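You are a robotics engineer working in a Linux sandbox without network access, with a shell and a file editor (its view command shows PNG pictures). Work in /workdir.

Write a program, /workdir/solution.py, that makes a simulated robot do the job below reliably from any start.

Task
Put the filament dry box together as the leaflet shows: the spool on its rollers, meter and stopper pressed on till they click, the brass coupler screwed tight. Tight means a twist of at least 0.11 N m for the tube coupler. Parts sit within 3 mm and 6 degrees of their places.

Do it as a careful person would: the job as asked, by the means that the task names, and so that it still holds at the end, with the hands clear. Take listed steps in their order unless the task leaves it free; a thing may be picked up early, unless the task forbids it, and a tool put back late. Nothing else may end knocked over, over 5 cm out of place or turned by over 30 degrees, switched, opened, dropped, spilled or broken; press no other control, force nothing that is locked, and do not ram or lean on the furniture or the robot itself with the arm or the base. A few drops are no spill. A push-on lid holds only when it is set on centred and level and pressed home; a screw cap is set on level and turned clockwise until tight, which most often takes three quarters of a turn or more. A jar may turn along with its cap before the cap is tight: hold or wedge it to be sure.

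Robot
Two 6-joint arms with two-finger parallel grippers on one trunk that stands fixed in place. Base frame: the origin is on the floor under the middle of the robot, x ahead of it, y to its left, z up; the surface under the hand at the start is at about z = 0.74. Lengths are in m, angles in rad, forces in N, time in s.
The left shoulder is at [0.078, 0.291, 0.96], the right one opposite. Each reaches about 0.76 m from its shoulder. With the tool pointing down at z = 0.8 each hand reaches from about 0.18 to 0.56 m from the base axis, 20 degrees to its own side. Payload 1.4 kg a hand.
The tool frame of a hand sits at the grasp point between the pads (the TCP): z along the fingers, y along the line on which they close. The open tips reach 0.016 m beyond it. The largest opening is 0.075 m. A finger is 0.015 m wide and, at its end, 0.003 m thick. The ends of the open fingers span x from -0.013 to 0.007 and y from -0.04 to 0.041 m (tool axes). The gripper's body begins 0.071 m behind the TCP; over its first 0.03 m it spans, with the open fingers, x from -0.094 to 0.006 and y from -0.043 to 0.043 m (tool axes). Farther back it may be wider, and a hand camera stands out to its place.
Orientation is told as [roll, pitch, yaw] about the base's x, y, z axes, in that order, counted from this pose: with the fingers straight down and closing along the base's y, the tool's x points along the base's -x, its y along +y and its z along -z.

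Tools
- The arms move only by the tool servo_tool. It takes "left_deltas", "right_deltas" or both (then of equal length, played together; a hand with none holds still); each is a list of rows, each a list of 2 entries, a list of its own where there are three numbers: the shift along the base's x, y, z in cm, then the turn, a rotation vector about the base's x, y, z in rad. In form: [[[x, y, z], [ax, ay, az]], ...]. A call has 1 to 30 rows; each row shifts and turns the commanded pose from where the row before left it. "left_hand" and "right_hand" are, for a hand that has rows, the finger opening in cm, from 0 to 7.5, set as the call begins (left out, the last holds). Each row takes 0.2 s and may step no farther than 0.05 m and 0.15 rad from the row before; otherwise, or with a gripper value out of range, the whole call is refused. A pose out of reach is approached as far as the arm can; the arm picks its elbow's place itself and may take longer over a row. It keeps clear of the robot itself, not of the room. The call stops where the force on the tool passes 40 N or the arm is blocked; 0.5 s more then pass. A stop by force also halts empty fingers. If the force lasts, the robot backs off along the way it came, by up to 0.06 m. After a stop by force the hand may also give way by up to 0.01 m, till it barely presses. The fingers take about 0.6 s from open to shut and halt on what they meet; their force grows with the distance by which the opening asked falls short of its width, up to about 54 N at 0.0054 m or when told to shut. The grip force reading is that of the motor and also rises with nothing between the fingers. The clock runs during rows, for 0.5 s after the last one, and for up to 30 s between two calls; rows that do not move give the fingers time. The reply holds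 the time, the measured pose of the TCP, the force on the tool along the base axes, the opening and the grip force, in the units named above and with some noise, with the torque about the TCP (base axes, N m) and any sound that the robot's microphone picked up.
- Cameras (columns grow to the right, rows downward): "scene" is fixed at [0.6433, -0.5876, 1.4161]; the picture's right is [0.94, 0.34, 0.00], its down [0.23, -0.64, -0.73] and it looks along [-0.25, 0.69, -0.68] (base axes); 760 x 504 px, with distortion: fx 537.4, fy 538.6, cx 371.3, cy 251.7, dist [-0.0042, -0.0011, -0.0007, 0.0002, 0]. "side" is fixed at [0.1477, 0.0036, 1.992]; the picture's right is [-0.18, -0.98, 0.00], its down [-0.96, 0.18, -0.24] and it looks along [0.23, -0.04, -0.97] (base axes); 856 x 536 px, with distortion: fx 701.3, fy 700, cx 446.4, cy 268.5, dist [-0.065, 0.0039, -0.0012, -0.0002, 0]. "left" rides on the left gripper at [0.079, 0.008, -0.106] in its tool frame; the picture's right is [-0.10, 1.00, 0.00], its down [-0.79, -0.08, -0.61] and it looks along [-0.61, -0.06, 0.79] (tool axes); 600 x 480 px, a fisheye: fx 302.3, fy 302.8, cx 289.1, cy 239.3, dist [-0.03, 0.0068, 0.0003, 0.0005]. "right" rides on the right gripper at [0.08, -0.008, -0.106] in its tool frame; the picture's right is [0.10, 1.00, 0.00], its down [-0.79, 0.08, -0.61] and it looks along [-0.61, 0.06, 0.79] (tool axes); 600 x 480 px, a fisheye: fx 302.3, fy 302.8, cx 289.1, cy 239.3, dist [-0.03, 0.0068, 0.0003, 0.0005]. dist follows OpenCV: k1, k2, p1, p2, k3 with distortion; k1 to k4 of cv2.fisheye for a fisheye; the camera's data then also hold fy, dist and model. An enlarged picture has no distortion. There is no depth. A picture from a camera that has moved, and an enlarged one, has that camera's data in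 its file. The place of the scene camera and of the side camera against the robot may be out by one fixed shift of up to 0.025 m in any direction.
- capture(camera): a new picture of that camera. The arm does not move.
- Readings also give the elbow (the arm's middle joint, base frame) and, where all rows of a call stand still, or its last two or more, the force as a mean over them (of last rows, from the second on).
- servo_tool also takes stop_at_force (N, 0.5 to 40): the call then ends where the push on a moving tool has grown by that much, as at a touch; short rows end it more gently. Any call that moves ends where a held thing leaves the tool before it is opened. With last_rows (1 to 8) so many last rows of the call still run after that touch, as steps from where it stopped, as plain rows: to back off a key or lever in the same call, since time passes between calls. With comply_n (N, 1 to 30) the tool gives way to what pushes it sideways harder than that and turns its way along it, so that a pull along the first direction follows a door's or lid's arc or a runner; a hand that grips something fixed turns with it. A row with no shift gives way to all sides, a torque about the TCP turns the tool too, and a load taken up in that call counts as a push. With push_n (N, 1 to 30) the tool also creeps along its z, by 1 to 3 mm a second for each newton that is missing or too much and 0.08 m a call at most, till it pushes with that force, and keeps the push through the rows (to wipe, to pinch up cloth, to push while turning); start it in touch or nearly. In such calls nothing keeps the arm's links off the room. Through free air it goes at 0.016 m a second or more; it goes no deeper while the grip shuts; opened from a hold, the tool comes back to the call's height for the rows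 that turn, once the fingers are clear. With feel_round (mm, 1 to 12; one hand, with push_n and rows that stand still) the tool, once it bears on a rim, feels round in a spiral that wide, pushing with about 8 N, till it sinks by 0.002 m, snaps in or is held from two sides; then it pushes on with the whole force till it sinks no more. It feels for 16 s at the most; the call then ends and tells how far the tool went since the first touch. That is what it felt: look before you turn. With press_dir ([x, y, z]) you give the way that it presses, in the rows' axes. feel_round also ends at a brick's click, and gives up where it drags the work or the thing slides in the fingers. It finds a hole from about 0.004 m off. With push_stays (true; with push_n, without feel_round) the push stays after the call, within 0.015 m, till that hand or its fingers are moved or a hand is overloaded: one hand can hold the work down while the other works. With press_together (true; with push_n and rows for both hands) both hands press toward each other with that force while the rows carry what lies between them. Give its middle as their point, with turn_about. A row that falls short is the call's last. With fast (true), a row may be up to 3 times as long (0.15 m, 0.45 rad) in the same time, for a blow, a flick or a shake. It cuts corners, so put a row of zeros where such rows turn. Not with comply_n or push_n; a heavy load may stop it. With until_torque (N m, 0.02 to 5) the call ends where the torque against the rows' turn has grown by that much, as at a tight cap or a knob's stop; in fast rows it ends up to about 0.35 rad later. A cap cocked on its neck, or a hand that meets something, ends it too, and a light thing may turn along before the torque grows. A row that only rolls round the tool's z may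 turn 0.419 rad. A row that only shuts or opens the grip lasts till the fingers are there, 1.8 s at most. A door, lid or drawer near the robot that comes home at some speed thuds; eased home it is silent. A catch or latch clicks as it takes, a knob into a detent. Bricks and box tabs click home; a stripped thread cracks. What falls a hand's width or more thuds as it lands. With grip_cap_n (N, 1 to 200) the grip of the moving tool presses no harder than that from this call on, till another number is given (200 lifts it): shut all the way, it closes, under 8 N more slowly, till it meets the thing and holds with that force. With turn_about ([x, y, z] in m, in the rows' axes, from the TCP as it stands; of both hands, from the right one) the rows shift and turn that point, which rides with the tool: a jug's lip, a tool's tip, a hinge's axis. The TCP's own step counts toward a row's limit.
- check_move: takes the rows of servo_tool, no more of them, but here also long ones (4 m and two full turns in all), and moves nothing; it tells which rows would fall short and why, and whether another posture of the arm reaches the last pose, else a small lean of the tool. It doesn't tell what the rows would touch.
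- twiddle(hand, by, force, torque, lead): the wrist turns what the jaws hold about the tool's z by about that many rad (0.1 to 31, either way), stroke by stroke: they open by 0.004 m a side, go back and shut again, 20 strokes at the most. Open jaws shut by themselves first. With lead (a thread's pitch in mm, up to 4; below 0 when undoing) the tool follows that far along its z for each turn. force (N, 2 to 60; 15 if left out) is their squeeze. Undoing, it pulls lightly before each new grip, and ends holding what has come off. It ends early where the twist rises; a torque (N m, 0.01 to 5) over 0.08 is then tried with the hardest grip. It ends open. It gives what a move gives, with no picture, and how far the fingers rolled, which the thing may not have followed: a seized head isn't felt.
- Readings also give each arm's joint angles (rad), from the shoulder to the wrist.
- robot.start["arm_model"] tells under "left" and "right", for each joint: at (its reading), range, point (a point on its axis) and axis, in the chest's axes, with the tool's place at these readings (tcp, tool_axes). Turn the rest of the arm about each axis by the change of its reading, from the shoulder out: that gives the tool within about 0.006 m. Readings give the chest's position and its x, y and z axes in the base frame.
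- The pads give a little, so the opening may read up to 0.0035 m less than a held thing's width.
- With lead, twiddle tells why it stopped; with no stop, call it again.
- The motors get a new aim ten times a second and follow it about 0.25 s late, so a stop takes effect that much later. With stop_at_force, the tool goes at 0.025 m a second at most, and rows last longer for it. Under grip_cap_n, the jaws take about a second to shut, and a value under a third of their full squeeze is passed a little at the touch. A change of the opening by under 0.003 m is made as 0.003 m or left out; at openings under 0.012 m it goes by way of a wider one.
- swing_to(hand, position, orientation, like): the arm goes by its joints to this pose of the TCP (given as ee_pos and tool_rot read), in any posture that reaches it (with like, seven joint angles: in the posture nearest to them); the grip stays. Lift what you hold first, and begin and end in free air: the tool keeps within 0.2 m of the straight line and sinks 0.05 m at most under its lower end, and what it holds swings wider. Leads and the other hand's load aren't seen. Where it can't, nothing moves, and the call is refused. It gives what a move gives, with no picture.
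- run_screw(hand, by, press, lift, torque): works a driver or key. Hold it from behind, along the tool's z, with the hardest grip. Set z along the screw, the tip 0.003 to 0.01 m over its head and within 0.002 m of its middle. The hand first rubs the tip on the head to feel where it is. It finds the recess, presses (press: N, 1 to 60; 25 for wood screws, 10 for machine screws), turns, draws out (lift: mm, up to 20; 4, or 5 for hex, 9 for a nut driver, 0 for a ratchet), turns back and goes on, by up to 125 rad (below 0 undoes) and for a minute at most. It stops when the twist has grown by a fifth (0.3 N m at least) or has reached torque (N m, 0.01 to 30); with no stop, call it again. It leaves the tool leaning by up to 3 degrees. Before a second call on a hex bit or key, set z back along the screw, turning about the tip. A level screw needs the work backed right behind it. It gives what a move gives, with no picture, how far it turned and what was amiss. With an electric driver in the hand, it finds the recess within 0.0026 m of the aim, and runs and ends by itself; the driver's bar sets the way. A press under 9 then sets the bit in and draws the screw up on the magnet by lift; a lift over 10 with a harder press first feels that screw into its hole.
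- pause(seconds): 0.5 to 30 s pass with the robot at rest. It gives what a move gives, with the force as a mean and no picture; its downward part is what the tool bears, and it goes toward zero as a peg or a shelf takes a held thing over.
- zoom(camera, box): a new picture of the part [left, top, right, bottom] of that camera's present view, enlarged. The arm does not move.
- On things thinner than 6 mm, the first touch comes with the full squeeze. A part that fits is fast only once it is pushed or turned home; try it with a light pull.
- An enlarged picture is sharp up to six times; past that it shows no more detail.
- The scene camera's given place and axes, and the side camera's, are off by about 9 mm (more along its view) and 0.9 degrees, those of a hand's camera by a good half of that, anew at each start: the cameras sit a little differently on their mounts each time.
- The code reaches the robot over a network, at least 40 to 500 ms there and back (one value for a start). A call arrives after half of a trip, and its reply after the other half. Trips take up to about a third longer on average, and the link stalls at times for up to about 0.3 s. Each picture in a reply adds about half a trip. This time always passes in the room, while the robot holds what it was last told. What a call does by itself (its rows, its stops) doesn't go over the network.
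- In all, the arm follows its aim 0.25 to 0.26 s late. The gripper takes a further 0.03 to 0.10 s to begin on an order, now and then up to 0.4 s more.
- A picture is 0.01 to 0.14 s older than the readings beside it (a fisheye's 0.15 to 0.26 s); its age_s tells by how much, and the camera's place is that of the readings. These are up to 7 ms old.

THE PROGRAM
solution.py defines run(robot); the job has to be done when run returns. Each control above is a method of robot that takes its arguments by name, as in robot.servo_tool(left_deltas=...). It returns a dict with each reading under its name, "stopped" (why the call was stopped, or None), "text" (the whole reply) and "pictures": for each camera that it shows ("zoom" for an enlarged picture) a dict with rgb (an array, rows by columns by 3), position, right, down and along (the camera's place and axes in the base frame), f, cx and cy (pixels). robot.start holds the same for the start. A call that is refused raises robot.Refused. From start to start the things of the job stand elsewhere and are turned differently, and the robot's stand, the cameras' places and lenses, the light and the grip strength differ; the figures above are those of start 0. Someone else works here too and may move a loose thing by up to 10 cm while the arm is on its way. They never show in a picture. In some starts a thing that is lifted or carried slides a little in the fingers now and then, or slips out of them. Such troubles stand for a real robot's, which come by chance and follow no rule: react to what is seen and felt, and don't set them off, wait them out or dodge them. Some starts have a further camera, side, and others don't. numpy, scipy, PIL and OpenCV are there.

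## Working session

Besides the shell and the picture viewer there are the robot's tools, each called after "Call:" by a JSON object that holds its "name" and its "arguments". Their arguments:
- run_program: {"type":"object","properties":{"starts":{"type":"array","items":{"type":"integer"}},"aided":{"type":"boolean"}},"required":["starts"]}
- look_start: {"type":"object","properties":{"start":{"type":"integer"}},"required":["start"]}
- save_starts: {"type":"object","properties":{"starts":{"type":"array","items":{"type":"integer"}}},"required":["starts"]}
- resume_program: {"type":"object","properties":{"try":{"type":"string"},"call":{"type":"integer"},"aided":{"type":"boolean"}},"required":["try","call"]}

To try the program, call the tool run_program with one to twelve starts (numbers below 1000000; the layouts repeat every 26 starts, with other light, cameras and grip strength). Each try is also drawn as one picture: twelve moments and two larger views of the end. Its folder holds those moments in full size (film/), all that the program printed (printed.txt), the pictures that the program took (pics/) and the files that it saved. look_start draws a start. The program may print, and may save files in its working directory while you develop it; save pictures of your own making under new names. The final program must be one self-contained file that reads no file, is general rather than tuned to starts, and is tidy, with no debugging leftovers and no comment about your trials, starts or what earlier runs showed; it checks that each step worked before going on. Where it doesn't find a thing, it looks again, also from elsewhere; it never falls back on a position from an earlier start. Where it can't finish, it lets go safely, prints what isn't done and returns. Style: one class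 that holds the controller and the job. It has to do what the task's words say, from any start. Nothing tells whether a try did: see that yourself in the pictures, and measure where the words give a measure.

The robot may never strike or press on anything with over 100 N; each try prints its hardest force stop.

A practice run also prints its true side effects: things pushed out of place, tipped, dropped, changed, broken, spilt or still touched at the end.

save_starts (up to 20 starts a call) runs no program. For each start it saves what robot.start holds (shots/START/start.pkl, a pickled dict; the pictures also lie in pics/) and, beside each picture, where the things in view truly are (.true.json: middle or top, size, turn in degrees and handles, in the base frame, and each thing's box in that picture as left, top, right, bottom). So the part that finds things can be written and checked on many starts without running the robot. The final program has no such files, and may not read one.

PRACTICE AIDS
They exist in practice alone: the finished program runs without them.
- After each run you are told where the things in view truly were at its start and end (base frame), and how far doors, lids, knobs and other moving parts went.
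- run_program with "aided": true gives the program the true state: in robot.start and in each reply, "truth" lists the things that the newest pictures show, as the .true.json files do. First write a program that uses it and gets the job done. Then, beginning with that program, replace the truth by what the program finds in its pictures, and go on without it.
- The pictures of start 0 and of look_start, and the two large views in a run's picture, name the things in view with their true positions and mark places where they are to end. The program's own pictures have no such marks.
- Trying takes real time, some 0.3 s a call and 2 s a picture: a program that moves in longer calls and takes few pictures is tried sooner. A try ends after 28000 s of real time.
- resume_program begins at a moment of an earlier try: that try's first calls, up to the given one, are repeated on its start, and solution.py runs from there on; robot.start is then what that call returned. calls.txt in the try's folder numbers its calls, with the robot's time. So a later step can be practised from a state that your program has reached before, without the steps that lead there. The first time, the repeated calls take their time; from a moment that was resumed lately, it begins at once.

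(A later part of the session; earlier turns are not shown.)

```bash
cd /workdir; ls; wc -l src/*.py dev/*.py; cat solution.py
```

```text
bak
dev
pics
runs
shots
solution.py
src
start0
states
tmp
   139 src/a_geometry.py
   240 src/b_fit.py
    82 src/c_models.py
   184 src/d_arms.py
   148 src/e_kinds.py
   154 src/f_search.py
   303 src/g_control.py
   169 src/h_survey.py
   251 src/i_hands.py
   116 src/j_job.py
   121 dev/common.py
    92 dev/devjob.py
    18 dev/edit.py
    40 dev/eng.py
    67 dev/harness.py
    17 dev/jd.py
    12 dev/mont.py
     5 dev/off.py
     4 dev/ov.py
    10 dev/plot.py
    14 dev/sm.py
    23 dev/sv.py
  2209 total
import sys; sys.path.insert(0,'/workdir/dev')
from devjob import *
class X(Dev):
    def screw(s,arm):
        r=super().screw(arm)
        if r:
            s.log('PROBE',s.reply['text'][-400:])
            s.grip(arm,0,grip_cap_n=50); s.relax(arm); axis=shift(arm.held.pose[:3,3]); T=true_tool(arm); q=arm.joints; c=arm.command
            for k in range(1,19):
                goal=c+joints_for(arm,axis@spin(-Z*k*0.014)@inverse(axis)@T)-joints_for(arm,T)
                s.send(arm,[goal]*3); s.log('  probe',k*14,'turned',mm(between(T,true_tool(arm))[5]),'T',mm(arm.torque).round(),s.tr())
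                if 'crack' in s.heard: break
        return r
def run(robot):
    sys.stdout=open('log.txt','w',buffering=1)
    job=X(Tap(robot))
    try:
        job.survey(); job.save('survey')
        for n in ("roller 1","roller 2","cartridge 1","cartridge 2","spool","hood","stopper","meter","coupler"): job.install(job.things[n])
        for a in job.arms: job.park(a)
    except Exception: traceback.print_exc(file=sys.stdout)
    finally: job.robot.save(); job.save('end')
```

```bash
cd /workdir; cat src/a_geometry.py src/b_fit.py
```

```text
"""Assemble the filament dry box as its leaflet shows, with two arms and their hand cameras."""
import contextlib
import functools
import itertools
from types import SimpleNamespace as Record

import cv2
import numpy as np
from scipy.spatial import ConvexHull
from scipy.spatial.transform import Rotation

MM = 1e-3
DEG = np.pi / 180
X, Y, Z = np.eye(3)
TABLE, BOARD = 0.74, 0.746      # heights of the table and of the board that the kit lies on


# ---------------------------------------------------------------- poses

def turn(vector):
    """Rotation matrix of a rotation vector."""
    return cv2.Rodrigues(np.asarray(vector, float))[0]


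def turn_of(matrix):
    """Rotation vector of a rotation matrix or pose, or of a stack of them."""
    return Rotation.from_matrix(matrix[..., :3, :3]).as_rotvec()


def pose(rotation=np.eye(3), position=(0, 0, 0)):
    result = np.eye(4)
    result[:3, :3], result[:3, 3] = rotation, position
    return result


def shift(vector):
    return pose(position=vector)


def spin(vector):
    return pose(turn(vector))


def inverse(frame):
    return pose(frame[:3, :3].T, -frame[:3, :3].T @ frame[:3, 3])


def carry(frame, points):
    return np.asarray(points) @ frame[:3, :3].T + frame[:3, 3]


def carry_each(frames, points):
    """Points carried by each frame of a stack."""
    return points @ np.swapaxes(frames[..., :3, :3], -1, -2) + frames[..., None, :3, 3]


def spins(axis, angles):
    """A stack of frames turned about one axis."""
    cross = np.zeros((4, 4))
    cross[:3, :3] = np.cross(np.eye(3), axis)
    angles = np.asarray(angles, float)[..., None, None]
    return np.eye(4) + np.sin(angles) * cross + (1 - np.cos(angles)) * (cross @ cross)


def unit(vector):
    return vector / np.maximum(np.linalg.norm(vector, axis=-1, keepdims=True), 1e-12)


def length(vector):
    return np.linalg.norm(vector, axis=-1)


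def nudged(frame, step):
    """The frame shifted by step[:3] and turned about its own origin by step[3:], in outer axes."""
    return pose(turn(step[3:]) @ frame[:3, :3], frame[:3, 3] + step[:3])


def between(start, end):
    """The step that takes one frame to another, as nudged() reads it."""
    return np.r_[end[:3, 3] - start[:3, 3], turn_of(end[:3, :3] @ start[:3, :3].T)]


def swing(start, end):
    """The shortest rotation that takes one direction to another."""
    axis = np.cross(start, end)
    return turn(unit(axis) * np.arctan2(length(axis), start @ end))


def heading(frame, axis=0):
    return np.arctan2(frame[1, axis], frame[0, axis])


def standing(position, yaw=0.0):
    return pose(turn(Z * yaw), position)


def lean(frame):
    """Angle between a frame's z and the vertical."""
    return np.arccos(np.clip(frame[2, 2], -1, 1))


# ---------------------------------------------------------------- cameras

def lens_pose(picture):
    left, _, right = np.linalg.svd(np.c_[picture["right"], picture["down"], picture["along"]])
    return pose(left @ right, picture["position"])


def project(lens, points):
    """Pixels of points given in the camera's axes."""
    x, y, z = np.moveaxis(np.asarray(points, float), -1, 0)
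    k = lens.get("dist")
    if lens.get("model") == "fisheye":
        radius = np.maximum(np.hypot(x, y), 1e-12)
        angle = np.arctan2(radius, z)
        scale = angle * np.polyval([*k[::-1], 1], angle ** 2) / radius
    else:
        z = np.maximum(z, 1e-4)
        scale = 1 / z
        if k is not None:
            scale = scale * np.polyval([k[4], k[1], k[0], 1], np.minimum((x * x + y * y) / z ** 2, 2))
    return np.stack([lens["f"] * x * scale + lens["cx"], lens.get("fy", lens["f"]) * y * scale + lens["cy"]], -1)


def sight_lines(lens, pixels):
    """Unit directions, in the camera's axes, of pixels."""
    pixels = np.asarray(pixels, float)
    flat = (pixels - [lens["cx"], lens["cy"]]) / [lens["f"], lens.get("fy", lens["f"])]
    seen = length(flat)[..., None]
    true, k = seen, lens.get("dist")
    if lens.get("model") == "fisheye":
        for _ in range(5):
            true = seen / np.polyval([*k[::-1], 1], true ** 2)
        return np.concatenate([unit(flat) * np.sin(true), np.cos(true)], -1)
    if k is not None:
        for _ in range(5):
            true = seen / np.polyval([k[4], k[1], k[0], 1], true ** 2)
    return unit(np.concatenate([unit(flat) * true, np.ones_like(true)], -1))


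# ---------------------------------------------------------------- colours

# Each paint as ranges of log(red / green), log(blue / green) and log(brightness / the wood's).
PAINTS = {
    "teal": ((-9, -0.30), (-0.35, 0.17), (-9, 9)),
    "red": ((0.6, 9), (-0.6, 0.4), (-9, 9)),
    "blue": ((-9, -0.04), (0.08, 9), (-9, 9)),
    "purple": ((0.12, 9), (0.05, 9), (-9, 9)),
    "brass": ((-9, 0.75), (-9, -0.48), (-9, 9)),
    "white": ((-0.05, 0.17), (-0.24, 0.1), (-1.7, 9)),
    "grey": ((-0.06, 0.2), (-0.3, 0.08), (-3, 0.25)),
    "granule": ((0.18, 0.6), (-0.8, -0.24), (-1.9, 0.1)),
    "black": ((-0.2, 0.42), (-0.6, 0.2), (-9, -0.8)),
    "display": ((-0.12, 0.09), (-0.33, -0.08), (-1.3, 9)),
    "card": ((0.18, 0.45), (-0.55, -0.2), (-1.7, 0.1)),
    "finger": ((-0.2, 0.2), (-0.33, 0.2), (-9, -0.35)),
    "paper": ((-0.05, 0.16), (-0.22, 0.1), (-0.6, 9)),
    "pale": ((0.08, 0.225), (-0.46, -0.22), (-0.5, 9)),
    "any": ((-9, 9), (-9, 9), (-9, 9)),
    "lit brass": ((-0.1, 0.75), (-9, -0.52), (-9, 9)),
    "lit white": ((-0.05, 0.15), (-0.13, 0.1), (0.03, 9)),
    "lit grey": ((-0.06, 0.15), (-0.125, 0.08), (-0.7, 0.2)),
    "lit granule": ((0.18, 0.6), (-0.8, -0.24), (-1.3, 0.1)),
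    "lit card": ((0.18, 0.45), (-0.55, -0.2), (-1.2, 0.1)),
    "lit display": ((-0.12, 0.08), (-0.3, -0.08), (-0.6, 9)),
}
PAINT_NAMES = list(PAINTS)
PAINT_RANGES = np.array(list(PAINTS.values()), np.float32)
WOOD_CHROMA = np.array([0.17, -0.31])


def wood_tone(rgb):
    """Log colour of the table's wood in a picture: the white balance and brightness reference."""
    tones = np.log(rgb[::4, ::4].reshape(-1, 3) + 4.0)
    red, blue = tones[:, 0] - tones[:, 1], tones[:, 2] - tones[:, 1]
    wood = tones[(red > 0.03) & (red < 0.36) & (blue < -0.14) & (blue > -0.55)]
    if len(wood) < 300:
        return None
    wood = wood[wood[:, 1] >= np.median(wood[:, 1])]
    green = np.median(wood[:, 1])
    red, blue = np.median(wood[:, [0, 2]] - wood[:, [1]], 0) - WOOD_CHROMA
    return np.array([green + red, green, green + blue], np.float32)


def likeness(tones, paint):
    """How well balanced log colours match a paint (an index into PAINTS), from 0 to 1."""
    features = np.stack([tones[..., 0] - tones[..., 1], tones[..., 2] - tones[..., 1], tones[..., 1]], -1)
    ranges = PAINT_RANGES[paint]
    inside = np.minimum(features - ranges[..., 0], ranges[..., 1] - features) / np.float32([0.06, 0.06, 0.3])
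    return np.clip(0.5 + inside, 0, 1).min(-1)


def blurred(view, sigma):
    sigma = 0.7 * 1.5 ** max(0, round(np.log(sigma / 0.7) / np.log(1.5)))
    if sigma not in view.cache:
        view.cache[sigma] = cv2.GaussianBlur(view.rgb.astype(np.float32), (0, 0), sigma)
    return view.cache[sigma]


# ---------------------------------------------------------------- shapes

def block(x, y, z):
    return np.array(list(itertools.product(x, y, z)), float)


def lathe(profile, centre=(0, 0), sides=36):
    """Corner points of a body of revolution about z, from (radius, height) pairs."""
    angles = np.arange(sides) * 2 * np.pi / sides
    return np.array([[centre[0] + r * np.cos(a), centre[1] + r * np.sin(a), z] for r, z in profile for a in angles])


def slab(half_x, half_y, corner, heights):
    """Corner points of a plate with rounded corners."""
    angles = np.linspace(0, np.pi / 2, 6)
    return np.array([[sx * (half_x - corner * (1 - np.cos(a))), sy * (half_y - corner * (1 - np.sin(a))), z]
                     for sx in (-1, 1) for sy in (-1, 1) for a in angles for z in heights])


def shape(*solids):
    """A union of convex solids, each given as (paint, corner points in mm), with its edges."""
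    corners, ends, sides, planes, paints = [], [], [], [], []
    for paint, points in solids:
        hull = ConvexHull(points * MM)
        _, first, face = np.unique(np.round(hull.equations, 6) + 0.0, axis=0, return_index=True, return_inverse=True)
        face = face.ravel()
        for i, k in itertools.product(range(len(face)), range(3)):
            j = hull.neighbors[i, k]
            if face[i] < face[j]:
                ends.append(np.delete(hull.simplices[i], k) + sum(map(len, corners)))
                sides.append(hull.equations[[i, j], :3])
        corners.append(points * MM)
        planes.append(hull.equations[first])
        paints.append(PAINT_NAMES.index(paint))
    corners, sides = np.concatenate(corners), np.array(sides)
    low, high = corners.min(0), corners.max(0)
    return Record(corners=corners, ends=np.array(ends), sides=sides, planes=planes, paints=paints, low=low, high=high,
                  sharp=(sides[:, 0] * sides[:, 1]).sum(1) < np.cos(24 * DEG), centre=(low + high) / 2)


def cast(model, origin, directions):
    """Distance, paint and normal of what rays meet first on a shape (inf and -1 for a miss)."""
    count = len(directions)
    nearest, paints, normals = np.full(count, np.inf), np.full(count, -1), np.zeros((count, 3))
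    for planes, paint in zip(model.planes, model.paints):
        slope = directions @ planes[:, :3].T
        slope[np.abs(slope) < 1e-9] = 1e-9
        reach = -(planes[:, :3] @ origin + planes[:, 3]) / slope
        entries = np.where(slope < 0, reach, -np.inf)
        face = entries.argmax(1)
        entry = entries[np.arange(count), face]
        hit = (entry > 0) & (entry < np.minimum(np.where(slope > 0, reach, np.inf).min(1), nearest))
        nearest[hit], paints[hit], normals[hit] = entry[hit], paint, planes[face[hit], :3]
    return nearest, paints, normals


def first_hits(eye, rays, others):
    """Distance along each ray to the nearest of the (shape, pose) pairs."""
    depths = np.full(len(rays), np.inf)
    for model, frame in others:
        middle, radius = carry(frame, model.centre) - eye, length(model.high - model.low) / 2
        near = np.flatnonzero(rays @ middle > np.sqrt(max(middle @ middle - radius ** 2, 0)) - (length(middle) < radius))
        if len(near):
            depths[near] = np.minimum(depths[near], cast(model, carry(inverse(frame), eye), rays[near] @ frame[:3, :3])[0])
    return depths


def hidden(eye, points, others):
    """Which points lie behind, or just in front of, one of the (shape, pose) pairs."""
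    return first_hits(eye, unit(points - eye), others) < length(points - eye) + MM


def in_picture(view, points, border=3):
    local = carry(inverse(view.pose), points)
    pixels = project(view.lens, local)
    height, width = view.rgb.shape[:2]
    inside = (local[:, 2] > 0.02) & (pixels > border).all(1) & (pixels < [width - border, height - border]).all(1)
    if view.lens.get("model") == "fisheye":
        inside &= unit(local)[:, 2] > np.cos(60 * DEG)
    return inside


def visible_edges(model, frame, view, grain, count, others=()):
    """Points along the edges of a shape that a view should show, with the paints on their two sides."""
    eye = carry(inverse(frame), view.pose[:3, 3])
    start, end = model.corners[model.ends[:, 0]], model.corners[model.ends[:, 1]]
    facing = ((eye - start)[:, None] * model.sides).sum(2) > 0
    chosen = np.flatnonzero((facing[:, 0] != facing[:, 1]) | (facing[:, 0] & model.sharp))
    spans = length(np.cross(end - start, unit(start - eye)))[chosen]
    marks = (np.arange(count) + 0.5) / count * spans.sum()
    slot = np.searchsorted(np.cumsum(spans), marks)
    edge, share = chosen[slot], (1 - (np.cumsum(spans)[slot] - marks) / spans[slot])[:, None]
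    points = start[edge] * (1 - share) + end[edge] * share
    along = unit(end - start)[edge]
    across = unit(np.cross(along, points - eye))
    rays = unit(np.concatenate([points - grain * across, points + grain * across, points]) - eye)
    depth, paint, normal = (a.reshape(3, count, *a.shape[1:]) for a in cast(model, eye, rays))
    keep = (depth[2] > length(points - eye) - 0.4 * MM) & in_picture(view, carry(frame, points))
    keep &= (paint[0] != paint[1]) | ((paint[0] >= 0) & ((normal[0] * normal[1]).sum(1) < np.cos(30 * DEG)))
    for side in (-1, 1):
        rest = np.flatnonzero(keep)
        beside = carry(frame, points[rest] + side * (grain + MM) * across[rest])
        keep[rest] = ~hidden(view.pose[:3, 3], beside, [*view.blockers, *others])
    rise = (normal[1] - normal[0]) @ frame[2, :3]
    return Record(points=points[keep], along=along[keep], across=across[keep], paint=paint[:2, keep], rise=rise[keep],
                  edge=edge[keep], share=share[keep])


def match_edges(edges, frame, view, reach):
    """For each edge point, the offset across the edge (pixels) of the best matching edge in the picture."""
    to_lens = inverse(view.pose) @ frame
    pixels = project(view.lens, carry(to_lens, edges.points))
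    along = unit(project(view.lens, carry(to_lens, edges.points + 1e-4 * edges.along)) - pixels)
    sideways = (project(view.lens, carry(to_lens, edges.points + 1e-4 * edges.across)) - pixels) / 1e-4
    normal = unit(sideways - along * (sideways * along).sum(1, keepdims=True))
    scale = np.median((sideways * normal).sum(1))
    step = max(0.8, reach * scale / 10)
    taps = np.arange(-13, 14) * step
    grid = (pixels[:, None, None] + taps[None, :, None, None] * normal[:, None, None]
            + np.array([-1.5, 0, 1.5])[None, None, :, None] * step * along[:, None, None])
    grid = grid.reshape(len(pixels), -1, 2).astype(np.float32)
    strip = cv2.remap(blurred(view, 0.8 * step), grid, None, cv2.INTER_LINEAR, borderMode=cv2.BORDER_REPLICATE)
    strip = strip.reshape(len(pixels), len(taps), 3, 3).mean(2)
    tones = np.log(strip + 4) - view.tone
    slope = strip[:, 2:] - strip[:, :-2]
    steep = length(slope)
    contrast = steep[:, 2:-2] / (length(strip[:, 3:-3]) + 30)
    score = contrast ** 2 / (contrast ** 2 + 0.05 ** 2)
    score *= (steep[:, 2:-2] >= steep[:, 1:-3]) & (steep[:, 2:-2] > steep[:, 3:-1])
    flanks = (tones[:, 1:-5], tones[:, 5:-1])
    for side in (0, 1):
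        own, other = edges.paint[side][:, None], edges.paint[1 - side][:, None]
        score *= np.where(own >= 0, 0.1 + 0.9 * likeness(flanks[side], own), 1 - 0.7 * likeness(flanks[side], other))
    crease = (edges.paint[0] == edges.paint[1])[:, None]
    score *= np.where(crease & (edges.rise[:, None] * np.sign(slope[:, 2:-2, 1]) < -0.25), 0.15, 1)
    best = (score * np.exp(-0.5 * (taps[3:-3] / max(reach * scale * 0.7, 2)) ** 2)).argmax(1)
    rows = np.arange(len(best))
    before, peak, after = (steep[rows, best + k] for k in (1, 2, 3))
    offset = taps[best + 3] + step * np.clip(0.5 * (before - after) / np.minimum(before - 2 * peak + after, -1e-6), -1, 1)
    return Record(pixels=pixels + offset[:, None] * normal, normal=normal, score=score[rows, best], scale=scale,
                  crease=crease[:, 0])


def edge_gaps(edges, matches, frame, view):
    """Distances (m, at the shape) between projected edge points and their matches."""
    pixels = project(view.lens, carry(inverse(view.pose) @ frame, edges.points))
    return ((matches.pixels - pixels) * matches.normal).sum(1) / matches.scale


def fit(model, start, views, spread, reaches=(8, 4, 2, 1, 1), count=500, prior=None, others=()):
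    """Pose of a shape that lays its edges on those in the views.

    spread is the uncertainty of the prior pose (start, unless given) as six standard deviations or as a covariance;
    reaches are the search widths in mm. The result's support is the share of the expected edges that was found.
    """
    prior = start if prior is None else prior
    spread = np.asarray(spread, float)
    stiffness = np.diag(spread ** -2) if spread.ndim == 1 else np.linalg.inv(spread)
    frame, found, normal = start, [], stiffness
    for reach in np.array(reaches) * MM:
        found, independent = [], 60 * min(1.0, MM / reach)
        for view in views:
            pixel = length(carry(frame, model.centre) - view.pose[:3, 3]) / view.lens["f"]
            edges = visible_edges(model, frame, view, max(1.3 * pixel, 0.12 * reach, 0.3 * MM), count, others)
            if len(edges.points) >= 8:
                found.append((edges, match_edges(edges, frame, view, reach), view, max(0.2 * reach, 0.5 * pixel)))
        for _ in range(4):
            normal, pull = stiffness.copy(), stiffness @ between(frame, prior)
            for edges, matches, view, sigma in found:
                gaps = edge_gaps(edges, matches, frame, view)
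                slopes = np.stack([gaps - edge_gaps(edges, matches, nudged(frame, 1e-5 * e), view) for e in np.eye(6)], 1) / 1e-5
                weight = matches.score / (1 + (gaps / (1.5 * sigma)) ** 2) / sigma ** 2 * independent / count
                normal += slopes.T @ (slopes * weight[:, None])
                pull += slopes.T @ (gaps * weight)
            frame = nudged(frame, np.linalg.solve(normal, pull))
    hits = [m.score * (np.abs(edge_gaps(e, m, frame, v)) < max(2 * sigma, 0.5 * MM)) for e, m, v, sigma in found]
    hits = np.concatenate(hits) if hits else np.zeros(0)
    return Record(pose=frame, support=hits.sum() / (len(hits) + 0.04 * count), seen=len(hits) / count,
                  covariance=np.linalg.inv(normal), found=found)
```

```bash
cd /workdir; cat src/c_models.py src/d_arms.py
```

```text
# ---------------------------------------------------------------- the kit and the gripper (mm)

def base_shape():
    solids = [("teal", slab(102, 48, 6, (0, 7)))]
    for s in (-1, 1):
        for x0, x1, c0, c1 in ((-95, -39.4, 2, 1.5), (-32.6, 32.6, 1.5, 1.5), (39.4, 95, 1.5, 2)):
            solids.append(("teal", np.r_[block((x0, x1), (s * 31, s * 40), (1, 25)),
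                                         block((x0 + c0, x1 - c1), (s * 31, s * 38), (28.8,))]))
        solids += [("teal", block((-95, 95), (s * 31, s * 40), (1, 19))),
                   ("teal", block((-95, 95), (s * 38, s * 40), (1, 24.9))),
                   ("teal", block((s * 62, s * 65.5), (-31, 31), (1, 23.7))),
                   ("teal", block((s * 90.5, s * 94), (-31, 31), (1, 23.7)))]
        solids += [("teal", block((e * 62, e * 94), (s * 26.5, s * 31), (1, 23.7))) for e in (-1, 1)]
    return shape(*solids)


def hood_shape():
    solids = [("teal", slab(99, 44, 4, (140.3, 143))),
              ("teal", np.r_[slab(21.8, 6.8, 2, (142, 165)), slab(20.3, 5.3, 1, (166.8,))]),
              ("white", lathe([(4.9, 142), (4.9, 150.2), (3.9, 151.2)], (46, -22), 20)),
              ("brass", lathe([(5, 142), (5, 150), (4, 151)], (76, 16), 20))]
    ring = lathe([(20.8, 142), (20.8, 149.3), (24.3, 142), (24.3, 149.3)], (-62, 0), 24).reshape(4, 24, 3)
    solids += [("teal", np.r_[ring[:, k - 1], ring[:, k]]) for k in range(24)]
    for s in (-1, 1):
        solids += [("teal", block((-98.6, 98.6), (s * 41.2, s * 44), (0, 6))),
                   ("teal", block((s * 96.3, s * 98.7), (-43.9, 43.9), (0, 6)))]
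    return shape(*solids)


def both_ends(*solids):
    return [(paint, points * [1, 1, s]) for paint, points in solids for s in (-1, 1)]


def basket_shape():
    rim = [slab(145 - inset, 115 - inset, 20 - inset, (0,)) for inset in (0, 4.5)]
    order = np.argsort(np.arctan2(rim[0][:, 1], rim[0][:, 0]))
    outer, inner = rim[0][order], rim[1][order]
    walls = [np.array([outer[k - 1], outer[k], inner[k - 1], inner[k]]) for k in range(len(order))]
    return shape(*[("paper", np.r_[wall, wall + Z * 60]) for wall in walls])


LEAFLET_SLANT = 30 * DEG
SHAPES = {
    "leaflet": shape(("paper", carry(spin(Y * LEAFLET_SLANT), block((0, 3), (-210, 210), (1, 297))))),
    "basket": basket_shape(),
    "board": shape(("pale", slab(285, 150, 8, (0, 6))), ("grey", block((147, 243), (-110, -42), (5, 8.5))),
                   *[("grey", np.r_[block((156, 244), (50, 110), (5, 9)), block(end, (50, 110), (21,))])
                     for end in ((156, 159), (241, 244))]),
    "base": base_shape(),
    "hood": hood_shape(),
    "roller": shape(("white", lathe([(8, -25), (8, 25)], sides=24)),
                    *both_ends(("white", lathe([(8, 24), (10.5, 26.5), (10.5, 29.6)], sides=24)),
                               ("any", lathe([(2.3, 27), (2.3, 36.5)], sides=16)))),
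    "spool": shape(("purple", lathe([(53.7, -19.5), (53.7, 19.5)], sides=48)),
                   *both_ends(("card", lathe([(60, 19.5), (60, 22)], sides=48)),
                              ("black", lathe([(16, 0), (16, 22.05)], sides=24)))),
    "cartridge": shape(("grey", np.r_[slab(11, 25, 2, (-27.8, 27.8)), slab(9.8, 23.8, 1, (-29, 29))]),
                       ("granule", block((-11.05, 11.05), (-22.5, 22.5), (-23.5, 23.5))),
                       ("granule", block((-8.3, 8.3), (-25.05, 25.05), (-23.5, 23.5)))),
    "meter": shape(("black", lathe([(20.5, -8), (20.5, 7), (19.5, 8)])),
                   ("display", block((-15, 15), (-8.6, 8.6), (0, 8.05)))),
    "stopper": shape(("red", lathe([(8.5, -7.7), (8.5, 6.2), (7, 7.7)])),
                     ("black", lathe([(5, -7.75), (5, 0)], sides=24))),
    "coupler": shape(("brass", lathe([(10.8, -9), (10.8, 2.2)])), ("blue", lathe([(5.9, 0), (5.9, 7)], sides=24)),
                     ("blue", lathe([(6.9, 6.8), (6.9, 9)], sides=24))),
}
FINGER_SECTIONS = ((16, -4.1, 5.3, -0.3, 2), (14.5, -5.5, 6.5, -0.35, 2.5), (-13, -30, 6.8, 0.66, 7.5),
                   (-53.7, -66.1, 6.6, 3.25, 24.8))      # z, back x, front x, inner y, outer y
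PALM = shape(("finger", block((-96, 9), (-70, 70), (-85, -50))), ("finger", lathe([(30, -200), (30, -80)], (-44, 0), 12)))


@functools.lru_cache
def fingers_shape(opening):
    half = opening / 2 / MM
    solids = []
    for s in (-1, 1):
        cuts = [block((back, front), (s * (half + inner), s * (half + outer)), (z,))
                for z, back, front, inner, outer in FINGER_SECTIONS]
        solids += [("finger", np.concatenate(cuts[:3])), ("finger", np.concatenate(cuts[2:]))]
    return shape(*solids)



# ---------------------------------------------------------------- kinematics

# Joint axes and their offsets from the joint before: swivel, shoulder, elbow, wrist pitch, wrist side, roll.
LINKS = ((Z, (0, 0, 0)), (Y, (0.02, 0, 0)), (Y, (0, 0, 0.264)), (Y, (-0.06, 0, 0.245)), (-X, (0, 0, 0.074)), (Z, (0, 0, 0)))
TOOL_OFFSET = np.array([0.044, 0, 0.1663])
UPPER_ARM, FOREARM, ELBOW_CRANK = 0.264, np.hypot(0.245, 0.06), np.arctan2(0.06, 0.245)
JOINT_LOW = np.array([-2.2, -1.0, ELBOW_CRANK + 0.25, -1.535, -1.535, -2.059])
JOINT_HIGH = np.array([2.2, 2.05, 2.9, 1.535, 1.535, 2.059])
FRICTION_LAG = np.array([10, 24, 15, 13, 16, 14]) * 1e-3      # how far a joint trails its command
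STIFFNESS = np.array([80, 80, 80, 12, 10, 10])               # N m per rad
BACKLASH = np.array([3.3, 0, 0, 0, 2.1, 1.5]) * 1e-3
# Expected size of an arm's errors: joint zeros, sag, the foot's pose, the tool's pose.
ERROR_SPREAD = np.repeat([0.03, 0.04, 0.007, 0.012, 0.002, 0.005], [6, 4, 3, 3, 3, 3])


def link_frames(joints):
    """Frames of the six links and of the tool, relative to the arm's foot; joints may be a stack."""
    frames = [np.eye(4)]
    for k, (axis, offset) in enumerate(LINKS):
        frames.append(frames[-1] @ shift(offset) @ spins(axis, joints[..., k]))
    return frames[1:] + [frames[-1] @ shift(TOOL_OFFSET)]


def solve_joints(tool):
    """Joint angles for tool poses relative to the arm's foot (nan where out of reach)."""
    x, z = tool[..., :3, 0], tool[..., :3, 2]
    wrist = tool[..., :3, 3] - TOOL_OFFSET[0] * x - TOOL_OFFSET[2] * z
    swivel = np.arctan2(wrist[..., 1], wrist[..., 0])
    level = np.swapaxes(spins(Z, swivel)[..., :3, :3], -1, -2)
    x, z, wrist = (np.moveaxis((level @ v[..., None])[..., 0], -1, 0) for v in (x, z, wrist))
    pitch, side = np.arctan2(z[0], z[2]) % (2 * np.pi), np.arcsin(np.clip(z[1], -1, 1))
    out = wrist[0] - LINKS[1][1][0] - LINKS[4][1][2] * np.sin(pitch)
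    up = wrist[2] - LINKS[4][1][2] * np.cos(pitch)
    cosine = (out ** 2 + up ** 2 - UPPER_ARM ** 2 - FOREARM ** 2) / (2 * UPPER_ARM * FOREARM)
    bend = np.where(np.abs(cosine) < 1, np.arccos(np.clip(cosine, -1, 1)), np.nan)
    shoulder = np.arctan2(out, up) - np.arctan2(FOREARM * np.sin(bend), UPPER_ARM + FOREARM * np.cos(bend))
    roll = np.arctan2(x[1] * np.cos(side) - (x[0] * np.sin(pitch) + x[2] * np.cos(pitch)) * np.sin(side),
                      x[0] * np.cos(pitch) - x[2] * np.sin(pitch))
    elbow = bend + ELBOW_CRANK
    return np.stack([swivel, shoulder, elbow, pitch - shoulder - elbow, side, roll], -1)


def joint_errors(errors, joints):
    """How far the links stand from their readings: zero offsets, and sag in proportion to gravity's lever."""
    slopes = np.cumsum(joints[..., 1:4], -1) - [0, ELBOW_CRANK, 0]
    levers = np.cumsum((np.sin(slopes) * [UPPER_ARM, FOREARM, 0.14])[..., ::-1], -1)[..., ::-1]
    sideways = -0.07 * np.sin(joints[..., 4:5]) * np.cos(slopes[..., 2:])
    still = np.zeros_like(sideways)
    return errors[:6] + np.concatenate([still, errors[6:9] * levers, -errors[9] * sideways, still], -1)


def true_frames(arm, joints, errors=None):
    """Where the links and the tool of an arm really are, by its calibration."""
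    errors = arm.errors if errors is None else errors
    frames = [nudged(arm.foot, errors[10:16]) @ f for f in link_frames(joints + joint_errors(errors, joints))]
    return frames[:-1] + [frames[-1] @ nudged(np.eye(4), errors[16:])]


def true_tool(arm, joints=None):
    return true_frames(arm, arm.joints if joints is None else joints)[-1]


def joints_for(arm, tool):
    """The joint angles at which the tool really has the given poses."""
    ideal = solve_joints(inverse(nudged(arm.foot, arm.errors[10:16])) @ tool @ inverse(nudged(np.eye(4), arm.errors[16:])))
    return ideal - joint_errors(arm.errors, ideal - arm.errors[:6])


def joint_room(joints):
    """Distance from the nearest joint limit, negative where a pose is out of reach."""
    return np.nan_to_num(np.minimum(joints - JOINT_LOW, JOINT_HIGH - joints).min(-1), nan=-1)


def tool_slopes(arm, joints, point):
    """Motion of a point that rides with the tool, and the tool's turn, per joint angle."""
    frames = true_frames(arm, joints)
    axes = [frame[:3, :3] @ axis for frame, (axis, _) in zip(frames, LINKS)]
    return np.array([np.r_[np.cross(axis, point - frame[:3, 3]), axis] for frame, axis in zip(frames, axes)]).T


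def calibrate(arms, sightings, landmark):
    """Errors of the arms, and the pose of a landmark, that best explain how the hand cameras saw it."""
    size = len(ERROR_SPREAD)
    state = np.concatenate([arm.errors for arm in arms] + [np.zeros(6)])
    level = between(landmark, standing([*landmark[:2, 3], BOARD], heading(landmark)))
    expected = np.r_[np.zeros(size * len(arms)), level]
    spread = np.concatenate([ERROR_SPREAD] * len(arms) + [[1, 1, 0.003, 0.012, 0.012, 1]])

    def gaps(values):
        place, result = nudged(landmark, values[-6:]), np.zeros((len(sightings), 6))
        for k, arm in enumerate(arms):
            own = [i for i, s in enumerate(sightings) if s.arm is arm]
            if own:
                tools = true_frames(arm, np.array([sightings[i].joints for i in own]), values[k * size:(k + 1) * size])[-1]
                seen = tools @ np.array([sightings[i].from_tool for i in own])
                result[own] = np.c_[seen[:, :3, 3] - place[:3, 3], turn_of(seen @ inverse(place))]
        return result / np.repeat([0.0009, 0.004], 3)

    for _ in range(4):
        now = gaps(state)
        weight = np.repeat(1 / (1 + (now ** 2).sum(1) / (4 * np.median((now ** 2).sum(1)) + 12)), 6)
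        slopes = np.stack([(gaps(state + 1e-6 * e) - now).ravel() for e in np.eye(len(state))], 1) / 1e-6
        state = state - np.linalg.solve(slopes.T @ (slopes * weight[:, None]) + np.diag(spread ** -2),
                                        slopes.T @ (now.ravel() * weight) + (state - expected) / spread ** 2)
    return [state[k * size:(k + 1) * size] for k in range(len(arms))], nudged(landmark, state[-6:])


# ---------------------------------------------------------------- clearance

FAR = 0.03      # clearances beyond this are not told apart


def box(frame, half_sizes):
    return Record(frame=frame, half=np.array(half_sizes, float), round=False)


def drum(frame, radius, half_height):
    return Record(frame=frame, half=np.array([radius, radius, half_height], float), round=True)


def placed(solids, frame):
    return [Record(frame=frame @ solid.frame, half=solid.half, round=solid.round) for solid in solids]


def distance_to(solid, points):
    """Signed distance from points to a box or drum."""
    local = carry(inverse(solid.frame), points)
    if solid.round:
        beyond = np.stack([length(local[..., :2]), np.abs(local[..., 2])], -1) - solid.half[1:]
    else:
        beyond = np.abs(local) - solid.half
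    return length(np.maximum(beyond, 0)) + np.minimum(beyond.max(-1), 0)


def clearance(balls, radii, solids):
    """For each set of balls (sets, balls, 3), the least gap to the solids."""
    gaps = np.full(balls.shape[:2], FAR)
    x, y, z = (np.ascontiguousarray(balls[..., k]) for k in range(3))
    for solid in solids:
        centre, extent = solid.frame[:3, 3], np.abs(solid.frame[:3, :3]) @ solid.half + FAR
        near = np.nonzero((np.abs(z - centre[2]) < extent[2] + radii) & (np.abs(x - centre[0]) < extent[0] + radii)
                          & (np.abs(y - centre[1]) < extent[1] + radii))
        gaps[near] = np.minimum(gaps[near], distance_to(solid, balls[near]) - radii[near[1]])
    return gaps.min(1)


def in_sight(eyes, points, solids):
    """Whether the lines from eyes to points pass the solids' bounding boxes."""
    free = np.ones(np.broadcast(eyes, points).shape[:-1], bool)
    for solid in solids:
        start, end = carry(inverse(solid.frame), eyes), carry(inverse(solid.frame), points)
        planes = np.array([(side * solid.half - start) / (end - start + 1e-9) for side in (-1, 1)])
        free &= np.maximum(planes.min(0).max(-1), 0) > np.minimum(planes.max(0).min(-1), 1)
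    return free


def hand_balls(opening):
    """Balls (x, y, z, radius) in the tool frame that fill the hand; the farther from the tips, the more padded."""
    balls = [(88, 0, -118, 32)] + [(x, 0, -122, 14) for x in (0, 20, 40, 60)] + [(-44, 0, z, 38) for z in (-105, -135, -165)]
    balls += [(x, y, -76, 18) for x in (-84, -57, -31, -4) for y in (-40, -13, 13, 40)]
    for z, back, thickness, count in ((14.5, -5.5, 3, 3), (9, -10, 4, 4), (2, -17, 5, 4), (-6, -24, 7, 4), (-16, -34, 10, 4),
                                      (-28, -53, 15, 4), (-40, -78, 21, 5), (-55, -97, 29, 5)):
        radius = thickness / 2
        balls += [(x, side * (opening / 2 / MM + radius), z, radius + max(0, -z) / 20)
                  for x in np.linspace(back + radius, 6.5 - radius, count) for side in (-1, 1)]
    return np.array(balls) * MM


def arm_clearance(arm, joints, balls, solids):
    """Least gap between the solids and an arm whose tool carries the given balls, for a stack of joint angles."""
    frames = true_frames(arm, joints)
    forearm = np.array([(-0.06, 0, 0.1), (-0.06, 0, 0.17), (-0.06, 0, 0.245)])
    wrist = np.array([(0, 0, 0.04), (-0.06, 0, 0.074)])
    centres = np.concatenate([carry_each(frames[-1], balls[:, :3]), carry_each(frames[2], forearm),
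                              carry_each(frames[3], wrist)], 1)
    return clearance(centres, np.r_[balls[:, 3], [0.05] * 5], solids)


def strides(start, end, size):
    """Evenly spaced joint angles from just after start to end, no joint moving by more than size at a time."""
    count = max(1, int(np.ceil(np.abs(end - start).max() / size)))
    return start + (end - start) * (np.arange(1, count + 1) / count)[:, None]
```

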